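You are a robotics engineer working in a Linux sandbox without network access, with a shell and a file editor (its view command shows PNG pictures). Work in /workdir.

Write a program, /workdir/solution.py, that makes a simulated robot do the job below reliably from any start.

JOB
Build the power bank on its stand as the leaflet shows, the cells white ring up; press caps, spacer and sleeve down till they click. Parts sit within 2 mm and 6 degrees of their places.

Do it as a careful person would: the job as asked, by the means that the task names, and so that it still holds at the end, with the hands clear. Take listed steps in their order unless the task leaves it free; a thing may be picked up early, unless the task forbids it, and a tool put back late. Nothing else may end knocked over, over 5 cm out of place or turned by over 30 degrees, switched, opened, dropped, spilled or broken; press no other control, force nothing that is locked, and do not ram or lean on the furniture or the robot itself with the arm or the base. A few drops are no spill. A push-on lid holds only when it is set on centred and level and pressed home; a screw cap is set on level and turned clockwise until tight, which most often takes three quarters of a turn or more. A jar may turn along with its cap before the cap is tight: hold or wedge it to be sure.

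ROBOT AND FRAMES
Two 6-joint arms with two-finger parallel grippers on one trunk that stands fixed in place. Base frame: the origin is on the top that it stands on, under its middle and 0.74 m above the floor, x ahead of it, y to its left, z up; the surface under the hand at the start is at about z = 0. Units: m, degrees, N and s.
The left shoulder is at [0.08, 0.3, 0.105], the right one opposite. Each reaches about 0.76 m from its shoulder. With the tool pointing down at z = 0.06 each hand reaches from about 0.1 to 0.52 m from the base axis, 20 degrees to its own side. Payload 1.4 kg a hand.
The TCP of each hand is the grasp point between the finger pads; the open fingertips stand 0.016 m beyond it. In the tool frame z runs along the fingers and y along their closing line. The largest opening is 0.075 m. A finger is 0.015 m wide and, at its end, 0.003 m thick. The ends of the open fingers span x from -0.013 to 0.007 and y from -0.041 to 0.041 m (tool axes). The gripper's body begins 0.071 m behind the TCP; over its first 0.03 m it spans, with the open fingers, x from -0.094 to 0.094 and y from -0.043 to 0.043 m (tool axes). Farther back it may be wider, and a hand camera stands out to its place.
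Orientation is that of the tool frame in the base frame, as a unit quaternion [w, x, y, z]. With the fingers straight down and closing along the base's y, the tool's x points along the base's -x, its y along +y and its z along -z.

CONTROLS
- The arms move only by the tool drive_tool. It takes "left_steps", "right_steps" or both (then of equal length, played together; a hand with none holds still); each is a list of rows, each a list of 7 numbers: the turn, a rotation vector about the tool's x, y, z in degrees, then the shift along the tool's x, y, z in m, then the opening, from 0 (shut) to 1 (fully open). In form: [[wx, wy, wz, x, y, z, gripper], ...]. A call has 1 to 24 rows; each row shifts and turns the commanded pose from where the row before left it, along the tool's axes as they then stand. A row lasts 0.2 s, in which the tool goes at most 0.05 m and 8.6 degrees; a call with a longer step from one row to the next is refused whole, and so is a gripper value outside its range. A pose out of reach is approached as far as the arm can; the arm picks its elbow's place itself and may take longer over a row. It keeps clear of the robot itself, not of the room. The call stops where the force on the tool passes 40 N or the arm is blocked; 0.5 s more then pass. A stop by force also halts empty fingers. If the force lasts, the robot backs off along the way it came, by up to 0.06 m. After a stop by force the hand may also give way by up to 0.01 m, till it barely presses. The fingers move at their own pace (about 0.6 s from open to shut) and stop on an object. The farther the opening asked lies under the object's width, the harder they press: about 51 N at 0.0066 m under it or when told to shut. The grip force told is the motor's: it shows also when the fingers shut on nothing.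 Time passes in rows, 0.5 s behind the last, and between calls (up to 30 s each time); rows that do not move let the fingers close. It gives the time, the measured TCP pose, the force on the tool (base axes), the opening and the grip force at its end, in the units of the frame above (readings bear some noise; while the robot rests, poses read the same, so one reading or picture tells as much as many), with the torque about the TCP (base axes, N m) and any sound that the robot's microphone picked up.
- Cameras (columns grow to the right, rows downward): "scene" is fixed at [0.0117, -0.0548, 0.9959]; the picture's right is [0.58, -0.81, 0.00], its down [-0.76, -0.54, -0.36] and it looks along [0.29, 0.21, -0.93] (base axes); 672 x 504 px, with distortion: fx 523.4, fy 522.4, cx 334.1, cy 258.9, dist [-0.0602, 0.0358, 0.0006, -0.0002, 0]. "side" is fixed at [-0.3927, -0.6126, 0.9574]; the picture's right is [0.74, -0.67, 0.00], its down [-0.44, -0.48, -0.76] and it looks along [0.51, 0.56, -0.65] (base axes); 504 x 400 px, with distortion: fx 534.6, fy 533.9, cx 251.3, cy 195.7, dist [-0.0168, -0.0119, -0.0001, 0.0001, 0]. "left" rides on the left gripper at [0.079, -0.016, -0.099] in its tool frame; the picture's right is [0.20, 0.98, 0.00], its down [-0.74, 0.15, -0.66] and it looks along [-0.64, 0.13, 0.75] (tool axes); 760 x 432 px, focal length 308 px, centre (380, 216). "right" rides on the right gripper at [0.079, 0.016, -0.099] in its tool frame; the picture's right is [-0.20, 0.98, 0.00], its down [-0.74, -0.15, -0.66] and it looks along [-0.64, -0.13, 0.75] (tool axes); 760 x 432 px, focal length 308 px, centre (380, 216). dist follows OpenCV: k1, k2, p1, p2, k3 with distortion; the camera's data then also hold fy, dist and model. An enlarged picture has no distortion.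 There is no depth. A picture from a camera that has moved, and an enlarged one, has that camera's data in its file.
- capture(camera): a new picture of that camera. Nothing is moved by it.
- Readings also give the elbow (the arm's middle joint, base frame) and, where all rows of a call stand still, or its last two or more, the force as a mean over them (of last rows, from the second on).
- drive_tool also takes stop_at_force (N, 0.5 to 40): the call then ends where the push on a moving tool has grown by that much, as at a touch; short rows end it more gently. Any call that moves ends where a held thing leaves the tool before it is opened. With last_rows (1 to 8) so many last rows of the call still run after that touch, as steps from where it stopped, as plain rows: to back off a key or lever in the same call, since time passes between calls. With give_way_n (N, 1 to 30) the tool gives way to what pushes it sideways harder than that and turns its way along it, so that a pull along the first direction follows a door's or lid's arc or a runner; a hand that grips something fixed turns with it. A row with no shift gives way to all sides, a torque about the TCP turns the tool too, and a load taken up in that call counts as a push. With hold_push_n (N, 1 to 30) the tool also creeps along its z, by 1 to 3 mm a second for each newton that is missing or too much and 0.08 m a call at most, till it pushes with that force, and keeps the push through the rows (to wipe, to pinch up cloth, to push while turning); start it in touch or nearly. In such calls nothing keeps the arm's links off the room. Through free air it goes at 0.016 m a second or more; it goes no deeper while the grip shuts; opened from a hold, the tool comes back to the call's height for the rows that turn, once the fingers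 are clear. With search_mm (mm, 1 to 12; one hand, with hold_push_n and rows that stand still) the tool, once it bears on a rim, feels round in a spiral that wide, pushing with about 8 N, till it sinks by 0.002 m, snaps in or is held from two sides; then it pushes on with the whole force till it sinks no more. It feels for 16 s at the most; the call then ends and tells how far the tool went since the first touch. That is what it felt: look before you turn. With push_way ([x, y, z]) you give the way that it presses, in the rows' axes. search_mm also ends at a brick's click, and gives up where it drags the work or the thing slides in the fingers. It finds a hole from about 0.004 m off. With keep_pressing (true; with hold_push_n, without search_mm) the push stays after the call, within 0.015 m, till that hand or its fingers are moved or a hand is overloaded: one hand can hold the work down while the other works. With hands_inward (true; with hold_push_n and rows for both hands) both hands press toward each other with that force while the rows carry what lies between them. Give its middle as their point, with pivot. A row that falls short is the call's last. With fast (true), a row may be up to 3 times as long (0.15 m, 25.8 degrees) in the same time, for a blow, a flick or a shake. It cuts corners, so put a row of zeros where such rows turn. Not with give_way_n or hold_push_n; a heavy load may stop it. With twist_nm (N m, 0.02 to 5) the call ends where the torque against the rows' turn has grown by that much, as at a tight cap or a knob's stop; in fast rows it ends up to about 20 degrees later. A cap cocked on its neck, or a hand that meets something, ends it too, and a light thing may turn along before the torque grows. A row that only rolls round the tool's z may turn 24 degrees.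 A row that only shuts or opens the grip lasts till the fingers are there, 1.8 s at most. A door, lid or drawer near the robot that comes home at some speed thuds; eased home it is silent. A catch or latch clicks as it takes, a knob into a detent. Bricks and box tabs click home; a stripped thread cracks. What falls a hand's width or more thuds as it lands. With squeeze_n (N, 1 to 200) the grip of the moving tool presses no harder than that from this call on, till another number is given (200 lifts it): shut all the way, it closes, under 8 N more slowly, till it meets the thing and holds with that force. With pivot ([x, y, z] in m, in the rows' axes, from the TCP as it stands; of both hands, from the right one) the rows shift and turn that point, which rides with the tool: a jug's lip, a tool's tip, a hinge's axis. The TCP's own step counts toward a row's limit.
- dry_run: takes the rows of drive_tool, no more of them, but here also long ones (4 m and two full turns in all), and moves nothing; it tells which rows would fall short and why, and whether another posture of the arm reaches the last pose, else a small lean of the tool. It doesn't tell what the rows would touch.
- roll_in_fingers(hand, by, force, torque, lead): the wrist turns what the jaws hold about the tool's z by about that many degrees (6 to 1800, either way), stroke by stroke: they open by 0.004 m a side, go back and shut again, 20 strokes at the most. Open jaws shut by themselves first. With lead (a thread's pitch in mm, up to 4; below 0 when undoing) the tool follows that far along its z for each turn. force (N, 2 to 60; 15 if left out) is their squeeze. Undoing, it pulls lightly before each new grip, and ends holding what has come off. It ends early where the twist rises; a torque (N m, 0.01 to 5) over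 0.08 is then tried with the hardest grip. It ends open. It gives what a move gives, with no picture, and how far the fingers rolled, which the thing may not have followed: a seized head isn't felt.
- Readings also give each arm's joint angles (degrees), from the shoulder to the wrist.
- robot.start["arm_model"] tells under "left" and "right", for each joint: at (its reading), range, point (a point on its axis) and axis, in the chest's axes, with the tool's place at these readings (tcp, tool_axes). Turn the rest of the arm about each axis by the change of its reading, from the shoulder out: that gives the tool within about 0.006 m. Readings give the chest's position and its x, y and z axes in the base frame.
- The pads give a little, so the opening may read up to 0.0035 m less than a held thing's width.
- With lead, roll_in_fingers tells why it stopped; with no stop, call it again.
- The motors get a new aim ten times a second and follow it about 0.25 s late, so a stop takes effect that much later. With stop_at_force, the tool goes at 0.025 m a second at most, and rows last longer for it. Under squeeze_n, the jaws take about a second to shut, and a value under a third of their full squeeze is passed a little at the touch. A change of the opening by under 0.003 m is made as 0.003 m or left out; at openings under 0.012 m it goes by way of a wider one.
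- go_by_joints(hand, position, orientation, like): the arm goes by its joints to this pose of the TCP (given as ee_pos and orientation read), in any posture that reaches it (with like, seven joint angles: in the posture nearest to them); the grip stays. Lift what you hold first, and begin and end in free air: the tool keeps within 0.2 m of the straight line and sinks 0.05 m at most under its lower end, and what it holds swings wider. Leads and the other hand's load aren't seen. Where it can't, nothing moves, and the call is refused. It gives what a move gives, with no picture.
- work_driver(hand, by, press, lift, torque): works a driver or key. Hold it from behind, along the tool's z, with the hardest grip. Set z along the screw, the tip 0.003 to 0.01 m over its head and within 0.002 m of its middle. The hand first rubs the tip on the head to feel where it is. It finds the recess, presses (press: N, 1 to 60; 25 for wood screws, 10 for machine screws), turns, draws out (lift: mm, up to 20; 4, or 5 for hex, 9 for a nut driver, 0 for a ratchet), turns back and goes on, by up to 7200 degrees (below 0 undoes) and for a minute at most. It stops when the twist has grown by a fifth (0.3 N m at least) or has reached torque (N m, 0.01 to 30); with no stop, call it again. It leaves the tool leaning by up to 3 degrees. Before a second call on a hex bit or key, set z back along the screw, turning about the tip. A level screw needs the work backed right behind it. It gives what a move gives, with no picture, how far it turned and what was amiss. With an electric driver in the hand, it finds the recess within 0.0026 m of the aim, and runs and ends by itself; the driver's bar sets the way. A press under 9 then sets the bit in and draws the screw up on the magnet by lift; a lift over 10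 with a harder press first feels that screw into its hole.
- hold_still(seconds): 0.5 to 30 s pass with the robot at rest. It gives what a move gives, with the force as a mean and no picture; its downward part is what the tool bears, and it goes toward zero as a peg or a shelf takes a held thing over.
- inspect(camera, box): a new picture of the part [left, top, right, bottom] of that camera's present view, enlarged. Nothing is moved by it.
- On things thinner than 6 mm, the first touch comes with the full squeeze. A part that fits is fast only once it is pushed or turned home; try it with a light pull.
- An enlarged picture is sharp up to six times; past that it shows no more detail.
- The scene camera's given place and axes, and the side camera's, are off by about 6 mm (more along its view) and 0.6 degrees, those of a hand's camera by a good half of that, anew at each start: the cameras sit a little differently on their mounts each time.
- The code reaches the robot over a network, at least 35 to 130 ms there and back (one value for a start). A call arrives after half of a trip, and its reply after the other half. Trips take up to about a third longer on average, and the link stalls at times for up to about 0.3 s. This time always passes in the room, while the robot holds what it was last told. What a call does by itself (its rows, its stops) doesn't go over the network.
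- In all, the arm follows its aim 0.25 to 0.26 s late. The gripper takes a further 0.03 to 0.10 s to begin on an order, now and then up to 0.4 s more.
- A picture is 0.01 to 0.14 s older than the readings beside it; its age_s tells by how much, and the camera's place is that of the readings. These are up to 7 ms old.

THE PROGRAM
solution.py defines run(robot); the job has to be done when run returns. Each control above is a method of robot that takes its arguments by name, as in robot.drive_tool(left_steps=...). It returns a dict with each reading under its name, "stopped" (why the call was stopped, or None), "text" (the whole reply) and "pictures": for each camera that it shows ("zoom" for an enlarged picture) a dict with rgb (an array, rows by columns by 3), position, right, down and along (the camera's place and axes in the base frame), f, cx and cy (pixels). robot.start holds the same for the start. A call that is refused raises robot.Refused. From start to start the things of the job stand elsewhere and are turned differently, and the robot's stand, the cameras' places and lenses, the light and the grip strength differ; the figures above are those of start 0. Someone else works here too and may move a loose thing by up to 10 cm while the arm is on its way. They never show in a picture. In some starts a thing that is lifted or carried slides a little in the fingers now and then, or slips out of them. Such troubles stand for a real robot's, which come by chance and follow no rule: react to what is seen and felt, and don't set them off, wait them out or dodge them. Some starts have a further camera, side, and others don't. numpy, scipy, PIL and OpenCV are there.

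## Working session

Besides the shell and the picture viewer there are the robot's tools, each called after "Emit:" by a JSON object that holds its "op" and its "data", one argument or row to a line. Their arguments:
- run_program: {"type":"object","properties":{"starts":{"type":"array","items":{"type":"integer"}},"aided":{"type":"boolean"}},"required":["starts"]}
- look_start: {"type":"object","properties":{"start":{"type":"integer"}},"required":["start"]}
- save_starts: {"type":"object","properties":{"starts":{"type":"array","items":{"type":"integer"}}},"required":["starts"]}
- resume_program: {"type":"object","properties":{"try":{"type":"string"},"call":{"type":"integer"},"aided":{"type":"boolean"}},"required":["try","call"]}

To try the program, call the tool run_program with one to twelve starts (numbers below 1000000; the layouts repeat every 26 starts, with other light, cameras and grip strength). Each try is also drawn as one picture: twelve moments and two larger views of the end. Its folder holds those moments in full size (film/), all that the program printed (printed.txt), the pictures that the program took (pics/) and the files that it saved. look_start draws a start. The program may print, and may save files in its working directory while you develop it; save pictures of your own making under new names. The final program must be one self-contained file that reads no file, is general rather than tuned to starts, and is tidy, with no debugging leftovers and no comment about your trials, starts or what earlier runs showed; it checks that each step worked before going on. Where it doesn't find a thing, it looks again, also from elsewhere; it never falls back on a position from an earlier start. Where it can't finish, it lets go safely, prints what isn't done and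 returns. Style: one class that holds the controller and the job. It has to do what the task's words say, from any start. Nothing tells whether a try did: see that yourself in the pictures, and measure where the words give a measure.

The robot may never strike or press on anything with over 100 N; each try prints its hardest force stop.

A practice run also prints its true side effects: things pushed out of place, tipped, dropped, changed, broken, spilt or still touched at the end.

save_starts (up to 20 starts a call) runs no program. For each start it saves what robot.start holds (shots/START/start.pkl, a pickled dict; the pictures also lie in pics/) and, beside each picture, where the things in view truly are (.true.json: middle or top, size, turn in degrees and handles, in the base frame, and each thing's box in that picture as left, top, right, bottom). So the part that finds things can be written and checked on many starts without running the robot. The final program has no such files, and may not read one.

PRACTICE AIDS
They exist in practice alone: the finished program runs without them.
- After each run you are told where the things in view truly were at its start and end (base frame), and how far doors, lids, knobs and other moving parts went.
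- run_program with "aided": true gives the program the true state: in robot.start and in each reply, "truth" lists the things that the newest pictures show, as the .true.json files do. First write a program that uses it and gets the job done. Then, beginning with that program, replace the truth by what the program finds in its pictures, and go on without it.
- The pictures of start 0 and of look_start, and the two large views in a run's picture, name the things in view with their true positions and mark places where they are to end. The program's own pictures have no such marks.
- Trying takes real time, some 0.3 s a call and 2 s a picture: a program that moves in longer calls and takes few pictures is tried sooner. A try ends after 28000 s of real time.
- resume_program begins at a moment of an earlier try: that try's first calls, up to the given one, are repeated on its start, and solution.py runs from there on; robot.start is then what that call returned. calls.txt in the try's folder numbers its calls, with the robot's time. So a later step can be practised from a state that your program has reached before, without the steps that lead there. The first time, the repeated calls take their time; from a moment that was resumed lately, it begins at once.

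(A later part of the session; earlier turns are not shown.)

```bash
cd /workdir && sed -n 330,729p src/g_class.py
```

```text
        """Each view with its camera's pose and its votes for the missing thing. Known things of a like colour
        don't count for it, nor do the bright rims, contacts and labels of the others for a pale thing."""
        alike = next((kinds for kinds in LOOKALIKES if thing.kind in kinds), [thing.kind])
        others = [(self.pose(other), other) for other in self.found() if other is not thing]
        known = [(apply(X, other.shape.corners), True) for X, other in others if other.kind in alike]
        if 'spacer' in alike:
            known += [(apply(X, points), True) for X, other in others for points, _ in other.shape.bodies[1:]]
            known += [(apply(X, points), False) for X, other in others for points, _ in other.shape.loops]
        sights = []
        for view in views:
            eye, coarse = self.pose(view.camera), coarsened(view)
            patches = [(apply(inv(eye), points), filled) for points, filled in known]
            if 'fingers' in alike:
                patches += [(apply(X, points), True) for X, fingers, _ in view.fingers for points, _ in fingers.bodies]
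            sights.append((coarse, eye, colour_votes(coarse, thing.kind, covered(coarse, patches, 0.003), coarse.f / eye[2, 3])))
        return sights

    def close_views(self, thing):
        """Takes a hand to two places over the thing, from which it sees two sides of it at a slant."""
        eyes = np.array([(PEEKS @ hand.camera.pose)[:, :3, 3] for hand in self.hands])
        costs = excess(52 * DEG - np.arccos(unit(eyes)[..., 2]), (5 if thing.kind == 'dust cap' else 15) * DEG)
        costs += 3 * min(len(thing.tried), 3) * np.random.default_rng(len(thing.tried)).random(costs.shape)
        seen = 0
        for _ in range(6):
            middle = apply(self.pose(thing), thing.shape.middle) + EZ * 0.3 * max(thing.shape.high[2] - 0.02, 0)
            X, lines = frame(p=middle) @ PEEKS, middle + np.multiply.outer(np.linspace(0.1, 0.6, 10), eyes)
            screened = np.any([self.distance(other, lines) < 0.008 for other in self.found() if other is not thing], (0, 1))
            total = self.crowding(X, 0, self.strain(X, 0) + costs + 15 * screened, [], OPEN)
            if total.min() > 70 or seen == 2:
                break
            h, k = np.unravel_index(total.argmin(), total.shape)
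            hand, alike = self.hands[h], np.exp(-np.sum((eyes - eyes[h, k]) ** 2, -1) / 0.09 ** 2)
            hand.opening = OPEN
            self.park(self.mate(hand))
            try:
                self.travel(hand, self.posture(hand, X[k]))
            except Trouble:
                costs[h] += 30 * alike[h] ** 4
                continue
            costs += 30 * alike
            costs[1 - h] += 5
            seen += 1
            yield hand
        if not seen:
            raise Trouble('a place cannot be seen from close by')

    def supported(self, thing, X):
        """Whether there is anything for the thing to rest on at the pose X."""
        points = placed(X, load_balls(np.eye(4), thing.shape))
        gaps = [self.distance(other, points).min() for other in self.found() if other is not thing]
        return points[:, 2].min() < 0.022 or min(gaps) < 0.012

    def identify(self, thing, poses, views):
        """Gives the thing the pose that explains the most edges in the views: one of the given ones, either way
        up, or a rest on the table at their place. In doubt it rests, and upright."""
        def suppose(X, tilt):
            A = adjoint(shift(*thing.shape.middle) @ frame(X[:3, :3].T))
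            self.restart(thing, None, X, A @ spread(4, 4, 4, tilt, tilt, 5) @ A.T)

        def rated(X, tilt):
            suppose(X, tilt)
            option = Record(pose=X, tilt=tilt, fitted=X, match=0, least=1, score=0)
            for view in views:
                if fit := self.measure(view, thing, STILL):
                    option.score += fit.count * max(2 * fit.match - 1, 0) * (1.2 if X[2, 2] > 0.7 else 1) * (1.1 if tilt == 1 else 1)
                    option.least = min(option.least, fit.match)
                    if (match := fit.match * min(fit.share / 0.6, 1)) > option.match:
                        option.match, option.fitted = match, self.pose(view.camera) @ fit.pose
            return option

        twins = thing.part.twins
        options = [rated(X @ twin, 6) for X in poses for twin in twins] + [rated(X, 1) for X in laid(thing.part, poses[0])]
        for option in sorted(options, key=lambda option: option.score)[-2:]:
            options += [rated(option.fitted @ twin, 3) for twin in twins]
        self.note('identify', thing, ' '.join('%d%s:%d/%d' % (tilt_of(o.pose) / DEG, 'r' * (o.tilt == 1), o.score, o.match * 100) for o in options))
        best = max(options, key=lambda option: option.score)
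        suppose(best.pose, best.tilt)
        tinted = any(np.sum(votes[silhouette(view, inv(eye) @ best.fitted, thing.shape, 0)] - 0.4) > 0
                     for view, eye, votes in self.sights(views, thing))
        if best.match < 0.7 or best.least < 0.55 or not tinted or not self.supported(thing, best.fitted):
            return False
        if not any([self.observe(view, thing) for view in views]):
            return False
        if thing.kind == 'cell':
            self.read_ends(views, thing)
        X = self.pose(thing)
        lowest = apply(X, thing.shape.corners)[:, 2].min()
        if lowest < 3 * MM:
            self.update(X[2:3, :3] @ self.rates(thing)[:3], np.eye(1) / (0.5 * MM) ** 2, [-lowest / (0.5 * MM) ** 2])
        return True

    def leads(self, thing, views):
        """Rough poses of the missing thing: first the least tried, and of those the ones near its last place."""
        def best(region):
            return [X for X, merit in likely_poses(sights, thing.shape, thing.part.rests, region, 0.05)[:3] if merit > 0.06]

        def tries(X, places):
            return sum(np.linalg.norm((apply(X, thing.shape.middle) - place)[:2]) < 0.03 for place in places)

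        sights, everywhere = self.sights(views, thing), np.c_[BENCH, [0, 0.03 + self.stack_height()]]
        poses, before = best(everywhere), len(thing.tried)
        if thing.last is not None:
            near = np.clip(thing.last + [[-0.13, -0.13, -1], [0.13, 0.13, 0.02]], *everywhere)
            poses = (best(near) or [shift(*thing.last[:2])]) + poses
        for X in sorted(poses, key=lambda X: tries(X, thing.tried)):
            middle = apply(X, thing.shape.middle)
            fresh = tries(X, thing.tried) < 3 and not tries(X, thing.tried[before:])
            if fresh and room_distance(self.room(), middle[None] + 0.04 * EZ) > 0:
                self.note('rough', thing, middle)
                yield X
                thing.tried.append(middle)

    def examine(self, thing, X, views):
        """Looks from close by whether the thing lies near the pose X."""
        shape, wide, close = thing.shape, [], []
        self.restart(thing, None, X, STILL)
        region = np.c_[apply(X, shape.middle)[:2] + [[-0.08], [0.08]], [0, 0.03 + self.stack_height()]]
        for hand in self.close_views(thing):
            wide.append(self.kept(self.photograph(hand.camera)))
            for other in self.found('stand', 'holder'):
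                if other is not thing:
                    self.observe(wide[-1], other, 0.8)
            poses = likely_poses(self.sights(wide + views, thing), shape, thing.part.rests, region, 0.004)[:3]
            if poses[0][1] > 0.03:
                self.restart(thing, None, poses[0][0], STILL)
            close.append(self.kept(self.photograph(hand.camera, [thing])))
        self.note('closeup', thing, wide, close, views, [X for X, _ in poses])
        return self.identify(thing, [X for X, _ in poses], close)

    def track_down(self, thing, views):
        """Finds a thing that may lie anyhow: roughly by its colour, then by its edges."""
        for X in self.leads(thing, views):
            try:
                if self.examine(thing, X, views):
                    thing.last = None
                    return
            except Trouble as trouble:
                print(f'{thing.kind}: {trouble}')
                self.let_go()
            thing.pose = None

    def in_place(self, thing, overview):
        """Whether a fitted part still sits in its seat, as far as the overview or else a look from close by shows."""
        if self.observe(overview, thing, 0.8):
            return True
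        absent = False
        for hand in self.close_views(thing):
            self.observe(self.photograph(hand.camera), self.stand, 0.7, (STILL, SHOVE))
            fit = self.measure(self.photograph(hand.camera, [thing]), thing, STILL)
            if fit and fit.share >= 0.3:
                if fit.match > 0.6:
                    return True
                absent = True
        return not absent

    def uppermost(self):
        """The fitted parts that only rest in their seats, kind by kind from the top down."""
        layers = [self.built(kind) for kind in reversed(PARTS) if self.built(kind)]
        return list(itertools.takewhile(lambda things: things[0].part.seats and not things[0].part.press, layers))

    def stack_height(self):
        return max(t.seat[2, 3] + t.shape.high[2] for t in self.built())

    # ------------------------------------------------------------ moving

    def joints(self, name):
        angles = np.array(self.reading[name + '_joint angles'])[[0, 1, 3, 4, 5, 6]]
        return (angles - [0, 0, 90, 0, 90, 0]) * SIGNS[name] * DEG

    def width(self, hand):
        return self.reading[hand.name + '_width']

    def take_reading(self, reading):
        """A joint that has turned has a new play, and its offset has changed a little."""
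        self.reading = reading
        self.clicks += reading['text'].count('snap')
        for hand in self.hands:
            read = self.joints(hand.name)
            travel, hand.read = np.abs(read - hand.read), read
            stays = np.exp(-travel / (0.6 * DEG))
            keep = np.ones(len(self.cov))
            keep[hand.slot] = np.r_[np.ones(6), stays]
            self.cov *= np.outer(keep, keep)
            hand.error[1] *= stays
            drift = DRIFT ** 2 * (travel + 0.5 * travel[1:4].sum())
            self.loosen(hand, np.diag(np.r_[drift, PLAY ** 2 * (1 - stays ** 2)]))

    def anchor(self, hand):
        """Makes the present pose the commanded one, from which all rows are counted."""
        aim = hand.read
        X = forward(hand.base, aim)
        self.take_reading(self.robot.go_by_joints(hand=hand.name, position=X[:3, 3].tolist(),
                                                  orientation=np.roll(Rotation.from_matrix(X[:3, :3]).as_quat(), 1).tolist(),
                                                  like=list(self.reading[hand.name + '_joint angles'])))
        hand.aim, hand.anchored = aim, True

    def send(self, hand, aims, **options):
        """Leads the arm's command through the given joint angles. Close to the robot's body it asks first."""
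        path = [hand.aim]
        for goal in aims:
            count = next(n for n in itertools.count(2) if np.all(strides(hand.base, np.linspace(path[-1], goal, n)) <= 1.05))
            path += list(np.linspace(path[-1], goal, count)[1:])
        for first in range(0, len(path) - 1, 24):
            stretch = np.array(path[first:first + 25])
            rows = {hand.name + '_steps': [[*(d[3:] / DEG).tolist(), *d[:3].tolist(), hand.opening / OPEN]
                                           for d in steps(hand.base, stretch)]}
            if hand.anchored and body_room(hand, stretch).min() < 0.015 and 'fall short' in self.robot.dry_run(**rows)['text']:
                self.caution = min(self.caution + CAUTION, 4 * CAUTION)
                raise Trouble(f'the {hand.name} arm would meet the robot')
            self.take_reading(self.robot.drive_tool(**rows, **options))
            if self.reading['stopped'] or 'out of reach' in self.reading['text']:
                hand.aim, hand.anchored = hand.read, False
                if 'left the tool' in self.reading['text'] and hand.held:
                    self.lose(hand)
                raise Trouble(f'the {hand.name} arm was stopped: {self.reading["stopped"] or "out of reach"}')
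            hand.aim = stretch[-1]

    def follow(self, hand, goals, scatter=2.0, **options):
        """Leads each joint through the goals, ahead of them by the angle that its friction takes. What is
        missed at the end corrects the tracked command and the friction, unless scatter is None (in touch)."""
        goals = np.array(goals)
        still = np.abs(goals - hand.read).max(0) < 0.06 * DEG
        aims, at, side, run, total = [], hand.read, np.zeros(6), np.zeros(6), 0
        for goal in goals:
            way = np.where(still | (np.abs(goal - at) < 1e-6), side, np.sign(goal - at))
            run, total = np.abs(goal - at) + run * (way == side), total + np.abs(goal - at).max()
            at, side = goal, way
            aims.append(np.clip(goal + hand.sag + hand.friction * side, *LIMITS))
        trail = np.array([hand.aim] + aims)
        try:
            self.send(hand, aims, **options)
            if scatter and strides(hand.base, [hand.read, goals[-1]]).max() > 0.8:
                raise Trouble(f'the {hand.name} arm is blocked')
        except Trouble:
            if 'left the tool' not in self.reading['text']:
                self.send(hand, trail[max(np.abs(trail - hand.read).sum(1).argmin() - 1, 0)::-1])
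            raise
        hand.lag_cov += np.diag([0.2 * DEG, 0.12 * DEG]) ** 2 * total
        if scatter and self.push(hand) < TOUCH:
            rates = np.c_[np.ones(6), side] * (run > 0.8 * DEG)[:, None]
            PH = np.einsum('jab,jb->ja', hand.lag_cov, rates)
            gain = PH / (np.sum(PH * rates, 1) + (scatter * SCATTER) ** 2)[:, None]
            change = gain * np.clip(goals[-1] - hand.read, -2 * DEG, 2 * DEG)[:, None]
            hand.lag_cov -= gain[:, :, None] * PH[:, None]
            hand.sag = np.clip(hand.sag + change[:, 0], -3.5 * DEG, 3.5 * DEG)
            hand.friction = np.clip(hand.friction + change[:, 1], 0.3 * FRICTION, 2 * FRICTION)

    def move(self, hand, stops, pace=1.0, **options):
        """Turns the joints to each stop in turn, easing in and out."""
        goals = [hand.read]
        for stop in stops:
            count = int(strides(hand.base, np.linspace(goals[-1], stop, 5)).sum(0).max() * 1.6 / pace) + 2
            goals += list(goals[-1] + np.outer(eased(count), stop - goals[-1]))
        self.follow(hand, goals[1:], **options)

    def glide(self, hand, X, speed=0.03, start=None, **options):
        """Takes the tool along a straight line to the pose X, from where it is or else from the given start."""
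        start = self.pose(hand) if start is None else start
        d = offset(start, X)
        count = int(max(np.linalg.norm(d[:3]), 0.15 * np.linalg.norm(d[3:])) / speed / 0.2) + 3
        self.follow(hand, [self.posture(hand, nudge(start, t * d)) for t in eased(count)], **options)

    def approach(self, hand, goal):
        """Brings the joints that are off the goal to it, slowly and always from the same side."""
        back = BACK * (np.abs(goal - hand.read) > 1e-9)
        start = np.maximum(goal - back, LIMITS[0])
        self.follow(hand, [*(hand.read + np.outer(eased(3 + int(np.abs(start - hand.read).max() / (3 * DEG))), start - hand.read)),
                           *(goal + np.outer(np.linspace(1, 0, 10) ** 2, start - goal))], 1.0)

    def lower(self, hand, X, within):
        """Takes the tool straight down to the pose X, and mends its height with the shoulder."""
        self.glide(hand, X, 0.02)
        for _ in range(7):
            miss = offset(X, self.pose(hand))
            self.note('lowered', miss)
            high = self.pose(hand)[2, 3] - X[2, 3]
            if self.push(hand) > TOUCH:
                if high < 4 * MM:
                    return
                self.send(hand, [hand.read + hand.sag])
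                self.rise(hand, 0.02)
                raise Trouble(f'the {hand.name} fingers have landed on something')
            if abs(miss[0]) > 3.5 * MM or abs(miss[1]) > 2.5 * MM:
                self.glide(hand, frame(p=0.008 * upward(X)) @ X)
                self.glide(hand, X, 0.01)
            elif abs(high) > within:
                self.approach(hand, hand.read + SHOULDER_ONLY * high / self.reach(hand))
            else:
                return

    def reach(self, hand):
        """The shoulder's lever."""
        return np.linalg.norm(self.pose(hand)[:2, 3] - hand.base[:2]) - SHOULDER[0]

    def give(self, hand):
        """How far the command has to lie under what the tool bears on for a push of a few newtons."""
        return np.clip(0.07 * self.reach(hand) ** 2, 0.004, 0.012)

    def grip(self, hand, opening, **options):
        hand.opening = float(np.clip(opening, 0, OPEN))
        self.send(hand, [hand.aim], **options)

    def posture(self, hand, X):
        """The joint readings that bring the tool to the pose X, or as near to it as they can. Where a joint
        is at its limit, the place of the fingertips counts for more than their direction."""
        inward = unit((hand.base - X[:3, 3]) * [1, 1, 0] - EZ * max(X[2, 3] - 0.2, 0))
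        while np.isnan(q := inverse(hand.base, X)).any():
            X = frame(p=0.01 * inward) @ X
            if not inward @ (hand.base - X[:3, 3]) > 0:
                raise Trouble('a pose is out of reach')
        error, weights = hand.error.sum(0), np.diag([1, 1, 1, 0.03, 0.03, 0.03]) @ adjoint(shift(z=-TIP))
        low, high = np.maximum(LIMITS[0] + DEG + error, np.minimum(q, STRETCHED)), LIMITS[1] - DEG + error
        for _ in range(0 if np.all(q == q.clip(low, high)) else 4):
            q = q.clip(low, high)
            A = weights @ jacobian(hand.base, q) * ((q > low) & (q < high))
            q = q + np.linalg.solve(A.T @ A + 1e-4 * np.eye(6), A.T @ weights @ offset(forward(hand.base, q), X))
        return q.clip(low, high) - error

    def stance(self, hand, bearing, radius=0.2, lean=3):
        """The folded arm, its hand over everything on the table."""
        return inverse(hand.base, flat(*hand.base, bearing) @ shift(radius, 0, 0.165) @ turn(EY, -lean * DEG) @ DOWN)

    def room(self):
        if self.field is None:
            self.field = distance_field(self.heights)
        return self.field

    def clearance(self, hand, q, near=(), width=None):
        """The room that the arm has to spare in each posture. The fingers may touch the near things. With
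        a width, it is that of the empty hand, so wide open, when the other arm is out of the way."""
        q, carried = np.nan_to_num(q), hand_balls(hand, width or max(hand.opening, self.width(hand)))
        if hand.held and not width:
            carried = np.vstack([carried, load_balls(hand.held.pose, hand.held.shape)])
        centres, radii, spare = arm_balls(hand.base, q + hand.error.sum(0), carried)
        gaps = np.minimum(room_distance(self.room(), centres) + 0.005, centres[..., 2] + 0.01 * (radii < 0.004))
        for X, radius, height in FIXTURES:
            own = (np.arange(len(radii)) >= len(carried)) & np.allclose(X[:3, 3], hand.base)
            gaps = np.minimum(gaps, prism_distance(X, (radius, radius), height, centres) - np.minimum(radii, 0.015) + own)
        for thing in self.found():
            if all(thing is not h.held for h in self.hands):
                exempt = (radii < 0.015) * any(thing is t for t in near)
                gaps = np.minimum(gaps, self.distance(thing, centres) + exempt)
        if not width:
            mate = self.mate(hand)
            for centre, radius, _ in zip(*arm_balls(mate.base, mate.read + mate.error.sum(0), ROUGH_HAND)):
                gaps = np.minimum(gaps, np.linalg.norm(centres - centre, axis=-1) - radius - 0.02)
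        return np.minimum((gaps - radii - spare).min(-1), body_room(hand, q + hand.sag) - self.caution)

    def mate(self, hand):
        return self.hands[hand is self.hands[0]]

    def route(self, hand, goal):
        """Stops on a clear way to the goal: lifted and drawn in as far as the things on the way demand."""
        def lifted(q):
            X = forward(hand.base, q + hand.error.sum(0))
            inward = unit((hand.base - X[:3, 3]) * [1, 1, 0])
            room = max(np.linalg.norm(X[:2, 3] - hand.base[:2]) - 0.2, -0.1)
            return [q] + [self.posture(hand, frame(p=EZ * up + inward * min(back, room)) @ X)
                          for up in (0.03, 0.06, 0.1, 0.15, 0.2) for back in (0, 0.06, 0.14, 0.3) if back < 2 * up]

        ends = np.array([hand.read, goal])
        tips, slim = forward(hand.base, ends)[:, :3, 3], np.minimum(self.clearance(hand, ends), 0.02)

        def spare(a, b):
            q = np.linspace(a, b, int(np.abs(b - a).max() / (4 * DEG)) + 3)
            away = np.linalg.norm(forward(hand.base, q)[:, None, :3, 3] - tips, axis=2)
            wanted = np.minimum(slim - 0.003 + 0.12 * away, 0.022).min(1)
            return min((self.clearance(hand, q) - wanted).min(), 0)

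        def length(a, b):
            return np.abs((b - a) * [2, 3, 2, 1, 1, 0.7]).max() + 0.1 * (a is not b)

        starts, finishes = ([(q, spare(end, q) if k else 0) for k, q in enumerate(lifted(end))] for end in ends)
        ways = sorted(itertools.product(starts, finishes), key=lambda w: (
            length(starts[0][0], w[0][0]) + length(w[0][0], w[1][0]) + length(w[1][0], finishes[0][0])))
        best, stops = -np.inf, None
        for (a, room_a), (b, room_b) in ways:
            if min(room_a, room_b) > best and (room := min(room_a, room_b, spare(a, b))) > best:
                best, stops = room, [a, b, goal]
            if best == 0:
                break
        self.note('route', hand, best, stops)
        return [q for q, before in zip(stops, [hand.read] + stops) if np.abs(q - before).max() > 1e-9], best

    def travel(self, hand, goal):
        if not hand.anchored and self.clearance(hand, hand.read) > 0.008:
            self.anchor(hand)
        stops, room = self.route(hand, goal)
        if room < -0.015:
            raise Trouble(f'the {hand.name} arm has no clear way')
        if stops:
            self.move(hand, stops, 0.3 if room < -0.004 else 0.8 if hand.held else 1.0)

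    def park(self, hand, outward=60):
        """Folds the arm and swings it outward by so many degrees, or as near to that as there is room."""
        stances = np.array([self.stance(hand, np.sign(hand.base[1]) * a * DEG) for a in np.linspace(outward, 0, 5)])
        best = stances[np.minimum(self.clearance(hand, stances, width=OPEN), 0.03).argmax()]
        if np.abs(best - hand.read).max() > 3 * DEG:
            self.travel(hand, best)
```

```bash
cd /workdir && cat src/h_plan.py && cat dev/dbg.py dev/lg.sh
```

```text
    # ------------------------------------------------------------ choosing grips

    def joint_costs(self, hand, X, rise):
        """How near to its limits the arm comes as it takes the tool to the poses X, straight down from so much higher."""
        q = np.array([inverse(hand.base, shift(z=z) @ X) for z in {0, rise}]) - hand.error.sum(0)
        room, elbow = slack(q).min(0), np.nan_to_num(q[..., 2]).min(0)
        costs = 50 * (room < 2.5 * DEG) + excess(9 * DEG - room, 4 * DEG) + excess(-35 * DEG - elbow, 10 * DEG)
        costs += excess(-np.sign(hand.base[1]) * np.nan_to_num(q[0, ..., 0]) - 92 * DEG, 7 * DEG)
        for Y in (Y for name, Y in self.failures if name == hand.name):
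            costs += 6 * np.exp(-np.sum(((X - Y) / [0.3, 0.3, 0.3, 0.03]) ** 2, (-1, -2)))
        return costs

    def strain(self, X, rise):
        """For each hand, how awkward it is to work at the poses X."""
        lowest = (X[..., 2, :3] @ HAND_CORNERS.T).min(-1) + X[..., 2, 3]
        shared = (np.arccos(np.clip(-X[..., 2, 2], -1, 1)) / (22 * DEG)) ** 2 + excess(0.012 - lowest, 0.002)
        radii = [np.linalg.norm(X[..., :2, 3] - hand.base[:2], axis=-1) for hand in self.hands]
        return np.array([shared + self.joint_costs(hand, X, rise) + excess(0.17 - radius, 0.04) + excess(radius - 0.33, 0.12)
                         for hand, radius in zip(self.hands, radii)])

    def crowding(self, X, rise, costs, near, widths):
        """The costs of the tool poses X, raised for the lack of room round the hand when it is so wide open."""
        limit = min(150, costs.min() + 50)
        for hand, cost in zip(self.hands, costs):
            usable = cost < limit
            for width in np.unique(np.broadcast_to(widths, cost.shape)[usable]):
                these = usable & (widths == width)
                q = np.stack([inverse(hand.base, shift(z=z) @ X[these]) for z in {0, rise}]) - hand.error.sum(0)
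                room = self.clearance(hand, q, near, width).min(0)
                cost[these] += excess(0.004 - room, 0.004) + excess(-room, 0.002)
            cost[~usable] += 300
        return costs

    def seat_costs(self, thing):
        """The free seats, both ways round, and their costs by hand and grip. A row fills toward the camera."""
        part = thing.part
        filled = np.array([t.seat[0, 3] for t in self.built(part.kind)])
        free = np.array([seat for seat in part.seats if seat[0, 3] not in filled])
        seats = (free[:, None] @ FLIPS).reshape(-1, 4, 4)
        X = self.pose(self.stand) @ seats[:, None] @ part.grips[part.fitting]
        costs = np.full((2, len(seats), len(part.grips)), np.inf)
        costs[..., part.fitting] = self.crowding(X, part.lead, self.strain(X, part.lead + 0.012),
                                                 self.built() + [thing], part.widths[part.fitting])
        for k, seat in enumerate(seats):
            ahead = -seat[0, 0] * (filled - seat[0, 3]) > 0
            behind = -seat[0, 0] * (free[:, 0, 3] - seat[0, 3]) < 0
            costs[:, k] += (3 * ahead.any() + behind.sum()) * (part.kind == 'cell')
        return seats, costs

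    def table_room(self, thing, places):
        """How much bare table the thing has round it at each of the poses."""
        outline = placed(places, load_balls(np.eye(4), thing.shape))
        outline[..., 2] = 0.005
        bare = distance_transform_edt(~binary_opening(self.cards, np.ones((3, 3)))) * GRID
        room = np.minimum(room_distance(self.room(), outline), room_distance(bare[..., None], outline))
        room = np.minimum(room, mount_distance(outline) - 0.025)
        for other in self.found():
            if other is not thing:
                margin = 0.01 * (other.shape.high[2] > 0.05 or other is self.stand)
                room = np.minimum(room, self.distance(other, outline) - margin)
        return room.min(1)

    def free_spots(self, thing, rests):
        """Poses for the thing on the bare table, the place that each belongs to, and a cost for tightness and detour."""
        points = FEET[::5, ::5].reshape(-1, 3)
        points = points[(points[:, 0] > 0.1) & (points[:, 0] < 0.44) & (np.abs(points[:, 1] - 0.12) < 0.45)]
        places = np.array([shift(*point) @ rest for point in points for rest in rests])
        room = self.table_room(thing, places)
        poses = [(k, places[k] @ T) for k in np.flatnonzero(room > 0.012) for T in symmetries(thing.kind, places[k])]
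        if not poses:
            raise Trouble(f'there is no room to set the {thing.kind} down')
        owners = np.array([k for k, _ in poses], int)
        detour = sum(np.linalg.norm(places[:, :2, 3] - self.pose(end)[:2, 3], axis=1) for end in (thing, self.stand))
        return np.array([X for _, X in poses]), owners, excess(0.04 - room[owners], 0.012) + 4 * detour[owners]

    def pinching(self, thing, X):
        """For each grip, the cost of fingertips that would close on something under the thing, or come down on it."""
        def depth(widths, back):
            tips = X[..., :3, 3] + X[..., :3, 2] * (TIP - back) + np.multiply.outer([-0.5, 0.5], X[..., :3, 1] * widths[:, None])
            return -np.min([self.distance(other, tips) for other in self.found() if other is not thing], (0, 1))

        closed, opened = depth(thing.part.widths, 0), depth(thing.part.widths + 0.021, 4 * MM)
        return np.minimum(excess(closed, 0.5 * MM), 20) + np.minimum(excess(opened, 0.5 * MM), 30)

    def pick_costs(self, thing, poses, skews):
        """How awkward it is to pick the thing up, by hand, pose of the thing, skew of the fingers and grip.
        A thin edge that lies right on the table only stays in the fingers when it is taken at its middle."""
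        part, top = thing.part, apply(self.pose(thing), thing.shape.corners)[:, 2].max()
        X = poses[:, None, None] @ part.grips @ SKEWS[:skews, None]
        costs = self.strain(X, 0.025) + part.costs + SKEW_COSTS[:skews, None] + self.pinching(thing, X)
        costs += excess(-MM - tip_height(X, part.widths), MM) + excess(tip_height(X, -part.widths) + 3 * MM - top, 0.5 * MM)
        if self.flush(thing) and self.pose(thing)[2, 2] > 0.7:
            costs += (part.widths > 0.015) * (10 * part.costs + (X[..., 2, 0] / 0.15) ** 2)
        return self.crowding(X, 0.025, costs, [thing] + self.built() * (thing.parent is self.stand), part.widths + 0.014)

    def flush(self, thing):
        """Whether a thing's edge hardly stands up from the table."""
        return apply(self.pose(thing), thing.shape.bodies[0][0])[:, 2].max() < 4.5 * MM and thing.shape.high[0] > 0.02

    def plan(self, thing, reluctance=0):
        """How to pick a thing up, all that follows counted in: hand, turn of its axes, grip, the skew of the
        fingers, and the seat if it can go straight there. The reluctance is an extra cost of any detour."""
        part, turns = thing.part, symmetries(thing.kind, self.pose(thing))
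        seats, sets = self.seat_costs(thing)
        direct = sets.min(1)
        for skews in (1, 1 if thing.kind == 'cell' else len(SKEWS)):
            picks = self.pick_costs(thing, self.pose(thing) @ turns, skews)
            straight = picks[:, :, 0] + direct[:, None]
            if straight.min() < 9:
                break
        onward = np.full_like(direct, PASSING + direct.min())
        if straight.min() > 9:
            upright = part.upright
            relays = self.relays(thing, part.grips[upright], picks.min((1, 2))[:, upright], direct[:, upright])[1]
            onward[:, upright] = np.minimum(onward[:, upright], relays.min(1))
        total = picks + onward[:, None, None] + reluctance
        total[:, :, 0] = np.minimum(total[:, :, 0], straight)
        h, t, s, k = np.unravel_index(total.argmin(), total.shape)
        fumbles = sum(self.distance(thing, X[:3, 3]) < 0.025 for _, X in self.failures)
        return Record(thing=thing, hand=self.hands[h], turn=turns[t], grip=part.grips[k], width=part.widths[k],
                      skew=SKEWS[s], cost=total.min(), effort=picks[h, t, s, k] + 6 * fumbles,
                      seat=seats[sets[h, :, k].argmin()] if straight.min() == total.min() else None)

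    def way_out(self, thing, limit):
        """The best way, if one costs less than the limit, to rake a low thing with the closed fingers to where it
        is easy to grip however it then is turned: the hand, its pose behind the thing, and the shift."""
        X, fingers, best = self.pose(thing), placed(RAKES, CLOSED_FINGERS), None
        corners, middle = apply(X, thing.shape.corners), apply(X, thing.shape.middle) * [1, 1, 0]
        if corners[:, 2].min() > 3 * MM or corners[:, 2].max() > 0.03:
            return None
        for way in (rot(EZ * a * DEG) @ EX for a in range(0, 360, 15)):
            ahead = np.where(fingers[..., 2] < corners[:, 2].max() + 2 * MM, fingers @ way, -1).max(1)
            starts = RAKES.copy()
            starts[:, :3, 3] += middle + np.outer(((corners - middle) @ way).min() - ahead - 5 * MM, way)
            slant = (ahead / 0.01) ** 2 + 40 * (1 - (unit(RAKES[:, :2, 1]) @ way[:2]) ** 2)
            costs = self.crowding(starts, 0.03, self.strain(starts, 0.03) + slant, [thing], 2 * MM)
            chosen = np.argsort(costs.min(0))[:20]
            for length in (0.06, 0.1, 0.14):
                path = np.array([frame(p=way * along) for along in np.linspace(0, length, 6)])
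                passes, room = path[1:, None] @ starts[chosen], self.table_room(thing, path @ X)
                total = costs[:, chosen] + excess(min(room[0], 0.008) - room.min(), 3 * MM) + excess(0.04 - room[-1], 0.015) + 15 * length
                if total.min() < limit:
                    ends = np.array([flat(*middle + way * length, a * DEG) @ frame(p=-middle) @ X for a in range(0, 360, 45)])
                    total += self.pick_costs(thing, ends, 1).min((0, 2, 3)).reshape(2, -1).min(0).clip(0, 40).mean()
                    total += self.crowding(passes, 0.03, self.strain(passes, 0.03) / 2, [thing], 2 * MM).max(1)
                if total.min() < limit:
                    h, k = np.unravel_index(total.argmin(), total.shape)
                    limit, best = total.min(), (self.hands[h], inv(X) @ starts[chosen[k]], path[-1])
        self.note('WAYOUT', thing, limit / 1000, best and best[0].name, best and best[2][:3, 3])
        return best

    def relays(self, thing, grips, picks, direct):
        """Spots at which the thing may change hands or grips, up to twice, and the cost from there on by hand
        and grip. The room round the hand is only worked out for the places that would be chosen."""
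        rests = [turn(EZ, a * DEG) for a in range(0, 1 if thing.kind == 'cell' else 180, 30)]
        if self.pose(thing)[2, 2] < 0.7 and thing.kind in ('cell', 'dust cap'):
            rests += [turn(EZ, a * DEG) @ thing.part.rests[1] for a in range(0, 360, 30)]
        spots, owners, tight = self.free_spots(thing, rests)
        X = spots[:, None] @ grips
        costs, checked = self.strain(X, 0.025), set()
        for _ in range(25):
            onward = direct
            for _ in range(2):
                resting = np.full(owners.max() + 1, np.inf)
                np.minimum.at(resting, owners, (costs + onward[:, None]).min((0, 2)))
                relays = costs + (resting[owners] + tight + 6)[:, None]
                onward = np.minimum(direct, relays.min(1))
            place = owners[(relays + picks[:, None]).min((0, 2)).argmin()]
            if place in checked:
                break
            checked.add(place)
            here = owners == place
            costs[:, here] = self.crowding(X[here], 0.025, costs[:, here], [thing], thing.part.widths.max() + 0.014)
        return spots, relays

    def resting_spot(self, hand):
        """Where to stand the held thing so that it can be fetched again, and the cost of that detour."""
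        thing, upright, h = hand.held, hand.held.part.upright, int(hand is self.hands[1])
        grips = np.vstack([thing.part.grips[upright], [inv(thing.pose)]])
        picks, direct = np.full((2, 2, len(grips)), np.inf)
        picks[h, -1], direct[:, :-1] = 0, self.seat_costs(thing)[1].min(1)[:, upright]
        spots, relays = self.relays(thing, grips, picks, direct)
        return spots[relays[h, :, -1].argmin()], relays[h, :, -1].min() - direct.min()

    def meeting(self, giver):
        """The giver's pose in the air at which the other hand can take the held thing from above, and that hand's grip and width."""
        thing, part, taker = giver.held, giver.held.part, self.mate(giver)
        turns = symmetries(thing.kind, np.eye(4))
        grips = (turns[:, None] @ part.grips[part.fitting] @ shift(z=0.1 * thing.shape.high[0])).reshape(-1, 4, 4)
        widths = np.tile(part.widths[part.fitting], len(turns))
        theirs, costs = hand_balls(giver, self.width(giver)), []
        for grip, width in zip(grips, widths):
            ours = np.vstack([hand_balls(taker, width + wider) for wider in (0, 0.012, 0.024)])
            apart = np.linalg.norm(placed(thing.pose @ grip, ours)[:, None] - theirs[:, :3], axis=-1)
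            gap = (apart - ours[:, 3:].sum(1)[:, None] - theirs[:, 3:].sum(1)).min()
            costs.append(excess(0.008 - gap, 0.003) + excess(np.arccos(np.clip(-grip[2, 2], -1, 1)), 15 * DEG))
        chosen = np.argsort(costs)[:40]
        X = MEETINGS[:, None] @ thing.pose @ grips[chosen]
        costs = np.take(costs, chosen) + self.joint_costs(giver, MEETINGS, 0)[:, None] + np.maximum(
            self.joint_costs(taker, X, 0), self.joint_costs(taker, X @ shift(z=-0.07), 0))
        best = np.unravel_index(np.argsort(costs, None)[:200], costs.shape)
        for hand, poses in ((giver, MEETINGS[best[0]]), (taker, X[best])):
            q = inverse(hand.base, poses) - hand.error.sum(0)
            costs[best] += excess(0.03 - self.clearance(hand, q, width=OPEN), 0.01) + np.sum(np.nan_to_num(q) ** 2, 1)
        m, k = (index[costs[best].argmin()] for index in best)
        self.note('meeting', MEETINGS[m][:3, 3], costs[m, k] / 1000, grips[chosen[k]][:3, 3])
        if costs[m, k] > 60:
            raise Trouble(f'the {thing.kind} cannot change hands')
        return MEETINGS[m], grips[chosen[k]], widths[chosen[k]]

    def hook_costs(self, sleeve, X):
        """By hand, dip and pinch, the cost of hooking the top end of the sleeve as it lies at pose X."""
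        costs = np.maximum(self.strain(X @ BEFORE, 0.03), self.strain(X @ TIPPED, 0.02)) + HOOK_COSTS
        for poses in (X @ BEFORE, X @ HOOKED):
            costs = self.crowding(poses, 0.02, costs, [sleeve], 0.034)
        return costs

    def turning_spot(self, hand, pinch):
        """Where and with which dip to lay down the sleeve, pinched at its foot, so that its top can be hooked."""
        sleeve, h = hand.held, int(hand is self.hands[1])
        spots, _, tight = self.free_spots(sleeve, [turn(EZ, a * DEG) @ sleeve.part.rests[1] for a in range(0, 360, 30)])
        here = self.strain(spots[:, None] @ ENDS[1] @ HOOKED[:, pinch], 0.06)[h] + HOOK_COSTS[:, pinch]
        there = self.strain(spots[:, None] @ HOOKED[1], 0.06) + HOOK_COSTS[1]
        options = []
        for k in np.argsort(here.min(1) + there.min((0, 2)) + tight)[:16]:
            costs = self.hook_costs(sleeve, spots[k] @ ENDS[1])[h, :, pinch]
            options.append((costs.min() + self.hook_costs(sleeve, spots[k]).min() + tight[k], k, costs.argmin()))
        cost, k, dip = min(options)
        self.note('turning', spots[k][:3, 3], cost / 1000)
        return spots[k], dip

from lib import *
import lib,os
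U=np.array([MM]*3+[DEG]*3)
class Counter:
    def __init__(s,robot,n=0): s._r=robot; s.n=n; s.start=robot.start; s.Refused=robot.Refused; s.last=robot.start; s.truth={}
    def __getattr__(s,k):
        f=getattr(s._r,k)
        def g(**kw):
            s.n+=1; r=f(**kw)
            if r.get('truth'): s.seen=r['truth']
            if 'text' in r and k not in('inspect','capture'):
                t=[l for l in r['text'].split('\n') if not l.startswith(('left_','right_','chest','clock','truth','stops so far')) and 'allow a turn' not in l]
                if any(t): LOG('   TEXT',' | '.join(t)[:300])
            return r
        return g
_log=[None]
def LOG(*a):
    if _log[0] is None: _log[0]=open('log.txt','w')
    print(*a,file=_log[0],flush=True)
def f2(a,n=2): return '['+' '.join(f'{x:.{n}f}' for x in np.ravel(a))+']'
def pack(v): return Record(**{**{k:x for k,x in v.__dict__.items() if k not in('tints','coarse')},'image':cv2.imencode('.jpg',np.clip(v.image*.8,0,255).astype(np.uint8),[1,97,cv2.IMWRITE_JPEG_SAMPLING_FACTOR,cv2.IMWRITE_JPEG_SAMPLING_FACTOR_444])[1]})
class Dev(PowerBankBuilder):
    keep=True
    def __init__(s,robot):
        super().__init__(Counter(robot)); s.obs=[]
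    def note(s,what,*a):
        n=s.robot.n
        if what in('observe','fingers','adopt'):
            view,thing,Z,fit,good=a
            LOG(n,what,thing.kind,getattr(view.camera,'name','kept'),'f%d'%view.f,'OK' if good else 'NO',*(['None'] if fit is None else ['m%.2f s%.2f'%(fit.match,fit.share),f2(offset(Z,fit.pose)/U,1)]))
            if s.keep and view.image.shape[0]<1000:
                if not hasattr(view,'id'):
                    view.id=len(glob.glob('view*.jpg')); cv2.imwrite('view%03d.jpg'%view.id,np.clip(view.image[...,::-1]*.8,0,255).astype(np.uint8),[1,96])
                with open('obs.pkl','ab') as f: pickle.dump(dict(n=n,id=view.id,f=view.f,centre=view.centre,kind=thing.kind,Z=Z,fit=fit,good=good,held=any(thing.parent is h for h in s.hands),built=getattr(thing,'seat',None) is not None,
                    blockers=[(Y,next((k for k in MODELS if MODELS[k] is m),None) or m.bodies[0][0][0,1]*2-.00036,g) for Y,m,g in (s.blockers(view,thing,Z) if what!='fingers' else [])]),f)
        elif what=='closeup':
            if s.keep:
                s.views=[pack(v) for v in a[1]+a[2]+a[3]]; s.extra=(s.things.index(a[0]) if False else [t is a[0] for t in s.things].index(True),a[4],s.true(a[0])); s.snap('close%d'%n); s.views=None
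        elif what=='route': LOG(n,'route',a[0].name,'%.1f'%(a[1]*1e3),f2(np.array(a[2])[:,:3]/DEG,0))
        elif what=='plan':
            l=a[0]; g=s.pose(l.thing)@l.turn@l.grip@l.skew; LOG(n,'PLAN',l.thing.kind,f2(s.pose(l.thing)[:3,3]*1e3,0),'tilt %.0f'%(tilt_of(s.pose(l.thing))/DEG),l.hand.name,'w%.0f'%(l.width*1e3),'skew',f2(rotvec(l.skew[:3,:3])[::2]/DEG,0),'tip',f2(apply(l.grip,EZ*TIP)*1e3,0),'lean %.0f roll %.0f cost %.1f'%(np.arcsin(-g[2,0])/DEG,np.arcsin(g[2,1])/DEG,l.cost),'seat %.0f/%d'%(l.seat[0,3]*1e3,l.seat[0,0]) if l.seat is not None else 'aside')
        elif what=='misfit': LOG(n,what,a[0].kind,f2(a[1]/U,1),'F',f2([s.push(h) for h in s.hands if h.held],1))
        elif what=='done': s.tell(a[0].kind); s.snap('%s%d'%(a[0].kind.replace(' ',''),len(s.built(a[0].kind))))
        else: LOG(n,what,*[x.kind if hasattr(x,'kind') else f2(x/U) if np.shape(x)==(6,) else f2(x*1e3,0) if np.shape(x)==(3,) else '%.2f'%(x*1e3) if isinstance(x,float) else x for x in a])
    def follow(s,hand,goals,scatter=2.,**o):
        r0=hand.read
        try: super().follow(hand,goals,scatter,**o)
        finally: LOG(s.robot.n,'   mv',hand.name[0],len(goals),'t%.0f'%s.reading['clock'],'d',f2((goals[-1]-r0)/DEG,1),'miss',f2((hand.read-goals[-1])/DEG),'F',f2(s.reading[hand.name+'_contact_force'],1))
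    def send(s,hand,aims,**o):
        r0,a0=hand.read,hand.aim
        try: super().send(hand,aims,**o)
        finally:
            if s.keep:
                with open('moves.pkl','ab') as f: pickle.dump(dict(n=s.robot.n,hand=hand.name,r0=r0,a0=a0,aims=np.array(aims),r1=hand.read,held=hand.held and hand.held.kind,F=s.reading[hand.name+'_contact_force'],T=s.reading[hand.name+'_torque'],who=[sys._getframe(k).f_code.co_name for k in (1,2,3,4)],stop=s.reading['stopped'],sag=hand.sag,fr=hand.friction,t=s.reading['clock']),f)
    def search(s,views):
        if not isinstance(s.robot,Record):
            s.views=[pack(v) for v in views]
            s.snap('search%d'%s.robot.n); s.views=None
        return super().search(views)
    def true(s,t):
        T=[u for u in getattr(s.robot,'seen',None) or [] if KIND.get(u['name'])==t.kind]
        if not T or t.pose is None: return None
        c=apply(s.pose(t),t.shape.middle); u=min(T,key=lambda u:np.linalg.norm(c-u['centre']))
        LOG('   TRUTH',t.kind,f2(np.array(u['centre'])*1e3,0),'z',u['foot_top_z'],'yaw',u['yaw'],'tilt',u.get('tilt'),'| est',f2(c*1e3,0),'yaw %.0f tilt %.0f'%(yaw_of(s.pose(t))/DEG,tilt_of(s.pose(t))/DEG)); return u
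    def identify(s,t,*a):
        r=super().identify(t,*a); LOG(s.robot.n,'IDENT',r); s.true(t); return r
    def tell(s,*kinds):
        T=getattr(s.robot,'seen',None)
        if not T: return
        st=[t for t in T if 'stand' in t['name']]
        if st: s.tstand=st[0]
        S=inv(flat(*s.tstand['centre'][:2],0,s.tstand['yaw']*DEG))
        for t in T:
            c=apply(S,t['centre'])
            if KIND.get(t['name']) in kinds and np.linalg.norm(c[:2])<.07: LOG('   TRUE',KIND[t['name']],f2(c*1e3,1),t['foot_top_z'],'yaw',(t['yaw']-s.tstand['yaw']+90)%180-90,'tilt',t.get('tilt'))
    def snap(s,tag):
        r=s.robot; s.robot=None; sb=s.__dict__.pop('setbacks',None); s.n=r.n; fl=s.field; s.field=None; rd=s.reading; s.reading={k:v for k,v in rd.items() if k!='pictures'}
        pickle.dump(s.__dict__,open(f'state_{tag}.pkl','wb')); s.robot=r; s.setbacks=sb; s.field=fl; s.reading=rd; LOG('SNAP',tag,r.n)
    @classmethod
    def load(c,robot,path):
        s=c.__new__(c); s.__dict__=pickle.load(open(path,'rb')); s.robot=Counter(robot,s.n) if robot else Record(n=0)
        s.setbacks=(Trouble,np.linalg.LinAlgError)+((robot.Refused,) if robot else ())
        for t in s.things:
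            t.shape=MODELS[t.kind]; t.part=PARTS[t.kind]
            if not hasattr(t,'seat'): t.seat=np.eye(4) if t.kind=='stand' else None if not t.built else min((x@F for x in t.part.seats for F in FLIPS),key=lambda X:np.abs(X-t.pose).sum())
        if not any(t.kind=='holder' for t in s.things): s.things.insert(7,s.new_node('holder',None,None,np.eye(6),shape=MODELS['holder'],part=PARTS['holder'],seat=None,last=None))
        s.__dict__.setdefault('clicks',0); s.__dict__.setdefault('troubles',np.zeros(16,int)); s.__dict__.setdefault('caution',.004); s.__dict__.setdefault('failures',[]); s.__dict__.setdefault('attempt',None); s.__dict__.setdefault('cards',np.zeros(COLUMNS.shape[:2],bool))
        for t in s.things: t.__dict__.setdefault('last',None); t.__dict__.setdefault('tried',[]); t.__dict__.setdefault('strayed',False)
        for h in s.hands:
            h.__dict__.setdefault('anchored',True)
            if not hasattr(h,'lag_cov'): h.lag_cov=np.tile(np.diag([0.3 * DEG, 0.15 * DEG]) ** 2, (6, 1, 1))
        for v in getattr(s,'views',None) or []: v.image=cv2.imdecode(v.image,1).astype(np.float32)/.8
        if not robot: s.keep=False
        elif 'left_joint angles' in robot.start:
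            old=s.reading; s.reading=robot.start
            d=max(np.abs(s.joints(h.name)-h.read).max()/DEG+100*abs(s.width(h)-old[h.name+'_width'])*5 for h in s.hands); LOG('LOAD diff %.2f'%d)
            assert d<2,'replay diverged %.1f'%d
            s.take_reading(robot.start)
        else: s.reading=dict(s.reading)
        return s

class Dropper(Dev):
    """opens the fingers somewhere on a carry"""
    chance=0.; rng=np.random.default_rng()
    def send(s,hand,aims,**o):
        who=[sys._getframe(k).f_code.co_name for k in (1,2,3,4) ]
        if hand.held and s.chance and ('rise' in who or 'travel' in who) and s.rng.random()<(s.chance*.25 if 'rise' in who else s.chance):
            k=s.rng.integers(min(3,len(aims)-1),len(aims)); rows=[]; keep=hand.opening; s.chance=0
            X=forward(hand.base,np.array([hand.aim]+list(aims[:k+2])))
            for j,(A,B) in enumerate(zip(X,X[1:])):
                d=offset(A,B); rows.append([*(d[3:]/DEG).tolist(),*d[:3].tolist(),(keep if j<k-1 else s.width(hand)+.005)/.075])
            for f in range(0,len(rows),24): s.take_reading(s.robot.drive_tool(**{hand.name+'_steps':rows[f:f+24]}))
            hand.aim=aims[:k+2][-1]; hand.opening=s.width(hand); LOG(s.robot.n,'INJECT',who[2:],k,len(aims),s.reading['text'].count('thud'))
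            s.lose(hand); raise Trouble('injected drop')
        return super().send(hand,aims,**o)
    only=None
    def loose(s,part): return [s.only] if s.only is not None else super().loose(part)

class Camp(Dev):
    """full build in which the fingers open by chance on a carry"""
    p=.3; where=None; rng=np.random.default_rng(); last_drop=None
    def take(s,hand,thing,*a):
        super().take(hand,thing,*a)
        p=s.p*(.5 if thing.kind=='cell' else 1)*(.3 if s.last_drop is thing else 1)
        s.where=s.rng.choice(['rise','travel','align'],p=[.2,.55,.25]) if s.rng.random()<p else None
    def send(s,hand,aims,**o):
        who=[sys._getframe(k).f_code.co_name for k in (1,2,3,4)]
        if hand.held and s.where in who and (s.where!='rise' or 'pick' in who):
            k=s.rng.integers(min(3,len(aims)-1),len(aims)); rows=[]; keep=hand.opening; s.where=None; s.last_drop=hand.held
            X=forward(hand.base,np.array([hand.aim]+list(aims[:k+2])))
            for j,(A,B) in enumerate(zip(X,X[1:])):
                d=offset(A,B); rows.append([*(d[3:]/DEG).tolist(),*d[:3].tolist(),(keep if j<k-1 else s.width(hand)+.004)/.075])
            for f in range(0,len(rows),24): s.take_reading(s.robot.drive_tool(**{hand.name+'_steps':rows[f:f+24]}))
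            hand.aim=aims[:k+2][-1]; hand.opening=s.width(hand); LOG(s.robot.n,'INJECT',hand.held.kind,who[2:],k,len(aims))
            s.reading=dict(s.reading,text='left the tool'); s.lose(hand); raise Trouble('injected drop')
        return super().send(hand,aims,**o)
    def build(s):
        s.snap('survey'); s.troubles+=6; super().build()
#!/bin/bash
# lg.sh run [from] [to] : condensed log
awk -v a=${2:-0} -v b=${3:-99999} '{if($1+0>0)n=$1} n>=a&&n<=b' runs/$1/log.txt | grep -vE " (kept|scene) f|TEXT stops so far: [0-9]*, the hardest at [0-9]* N$" | grep -vE "${X:-   mv|allow a|route|observe|lowered|adopt|fingers}" | cut -c1-${W:-130}
```

```bash
cd /workdir && export OMP_NUM_THREADS=1 && cat dev/mall.py && X='   mv|allow a|route|observe|lowered|adopt|fingers\}|misfit|align|press|SNAP|TRUE |width' W=140 dev/lg.sh 054_start92 0 2000 | grep -nE "TROUBLE|INJECT|PLAN cell|LOST|TEXT|TRUTH|ends" | head -60
```

```text
from mock import *
import collections
seen={}
for p in sorted(glob.glob('runs/0[45]*/state_survey.pkl')): seen[int(p.split('start')[1].split('/')[0])%26]=p
for k in sorted(seen)[int(sys.argv[1])::2]:
    b=mock(seen[k]); N=collections.Counter(); note=b.note; C=[]
    def n(w,*a):
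        N[w]+=1; note(w,*a)
        if w=='plan' and a[0].effort>10: C.append('%s %.0f'%(a[0].thing.kind,a[0].effort))
    b.note=n
    try: b.build()
    except Exception as e: print(k,repr(e)[:80])
    print(k,seen[k].split('/')[1],b.robot.n,{w:N[w] for w in('plan','WAYOUT','TROUBLE','meeting') if N[w]},C,flush=True)
2:   TEXT heard: snap
7:   TEXT every row is in reach
8:   TEXT every row is in reach
9:   TEXT every row is in reach
10:   TEXT every row is in reach
11:   TEXT every row is in reach
13:   TEXT heard: snap
15:148 PLAN cell [165 38 0] tilt 0 left w18 skew [0 0] tip [0 0 50] lean 0 roll 0 cost 0.0 seat 42/1
17:170 PLAN cell [258 217 0] tilt 0 left w18 skew [0 0] tip [0 0 50] lean 0 roll -0 cost 0.0 seat 21/1
19:193 PLAN cell [163 -3 0] tilt 0 left w18 skew [0 0] tip [0 0 50] lean 0 roll -0 cost 0.1 seat 0/1
20:203 INJECT cell ['move', 'travel'] 30 46
21:203 LOST cell [291 121 101]
22:203 TROUBLE injected drop
24:   TRUTH cell [333 67 9] z [-0.002, 0.021] yaw -120.0 tilt 90 | est [333 65 9] yaw -125 tilt 91
26:222 ends -1.0 0
28:   TRUTH cell [333 67 9] z [-0.002, 0.021] yaw -120.0 tilt 90 | est [333 66 9] yaw -121 tilt 90
29:222 PLAN cell [113 149 0] tilt 0 left w18 skew [0 0] tip [-2 0 50] lean -20 roll -0 cost 2.3 seat 0/1
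30:   TEXT every row is in reach
31:   TEXT every row is in reach
32:   TEXT every row is in reach
34:247 PLAN cell [259 -89 0] tilt 0 left w18 skew [0 0] tip [-1 0 50] lean -10 roll -0 cost 2.7 seat -42/1
36:274 PLAN cell [306 83 9] tilt 90 left w18 skew [0 0] tip [6 0 57] lean 10 roll -0 cost 26.5 aside
37:282 TROUBLE the left fingers have landed on something
38:295 PLAN cell [305 84 9] tilt 90 right w18 skew [0 0] tip [-6 0 57] lean -10 roll 0 cost 26.6 aside
39:303 TROUBLE the right fingers have landed on something
40:317 PLAN cell [305 84 9] tilt 90 right w18 skew [0 0] tip [6 0 57] lean 10 roll -0 cost 27.8 aside
41:325 TROUBLE the right fingers have landed on something
42:339 PLAN cell [304 84 9] tilt 90 right w18 skew [0 0] tip [-6 0 55] lean 10 roll 0 cost 27.5 aside
45:347 LOST cell [273 69 9]
47:   TRUTH cell [286 74 9] z [-0.003, 0.021] yaw -130.0 tilt 90 | est [286 74 9] yaw -125 tilt 90
49:368 ends 0 0
51:   TRUTH cell [286 74 9] z [-0.003, 0.021] yaw -130.0 tilt 90 | est [285 76 9] yaw -51 tilt 90
52:368 PLAN cell [309 54 9] tilt 90 left w18 skew [0 0] tip [-5 0 52] lean 40 roll -0 cost 24.6 aside
53:384 PLAN cell [294 71 0] tilt 0 left w18 skew [0 0] tip [1 0 50] lean 10 roll -0 cost 3.5 seat -21/-1
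54:395 ends -1.0 0
55:395 TROUBLE the cell is upside down
58:433 PLAN cell [291 71 0] tilt 0 left w18 skew [0 0] tip [-2 0 50] lean -20 roll -0 cost 5.0 seat -21/1
59:446 ends 1.0 0
69:   TEXT heard: snap
72:   TEXT heard: snap
75:   TEXT heard: snap
78:635 INJECT dust cap ['move', 'travel'] 9 17
79:635 LOST dust cap [282 131 113]
80:635 TROUBLE injected drop
82:   TRUTH dust cap [219 83 5] z [0.0, 0.009] yaw -129.0 tilt 0 | est [220 84 4] yaw 50 tilt 8
85:   TRUTH dust cap [219 83 5] z [0.0, 0.009] yaw -129.0 tilt 0 | est [218 85 4] yaw 50 tilt 0
87:   TEXT heard: snap
```

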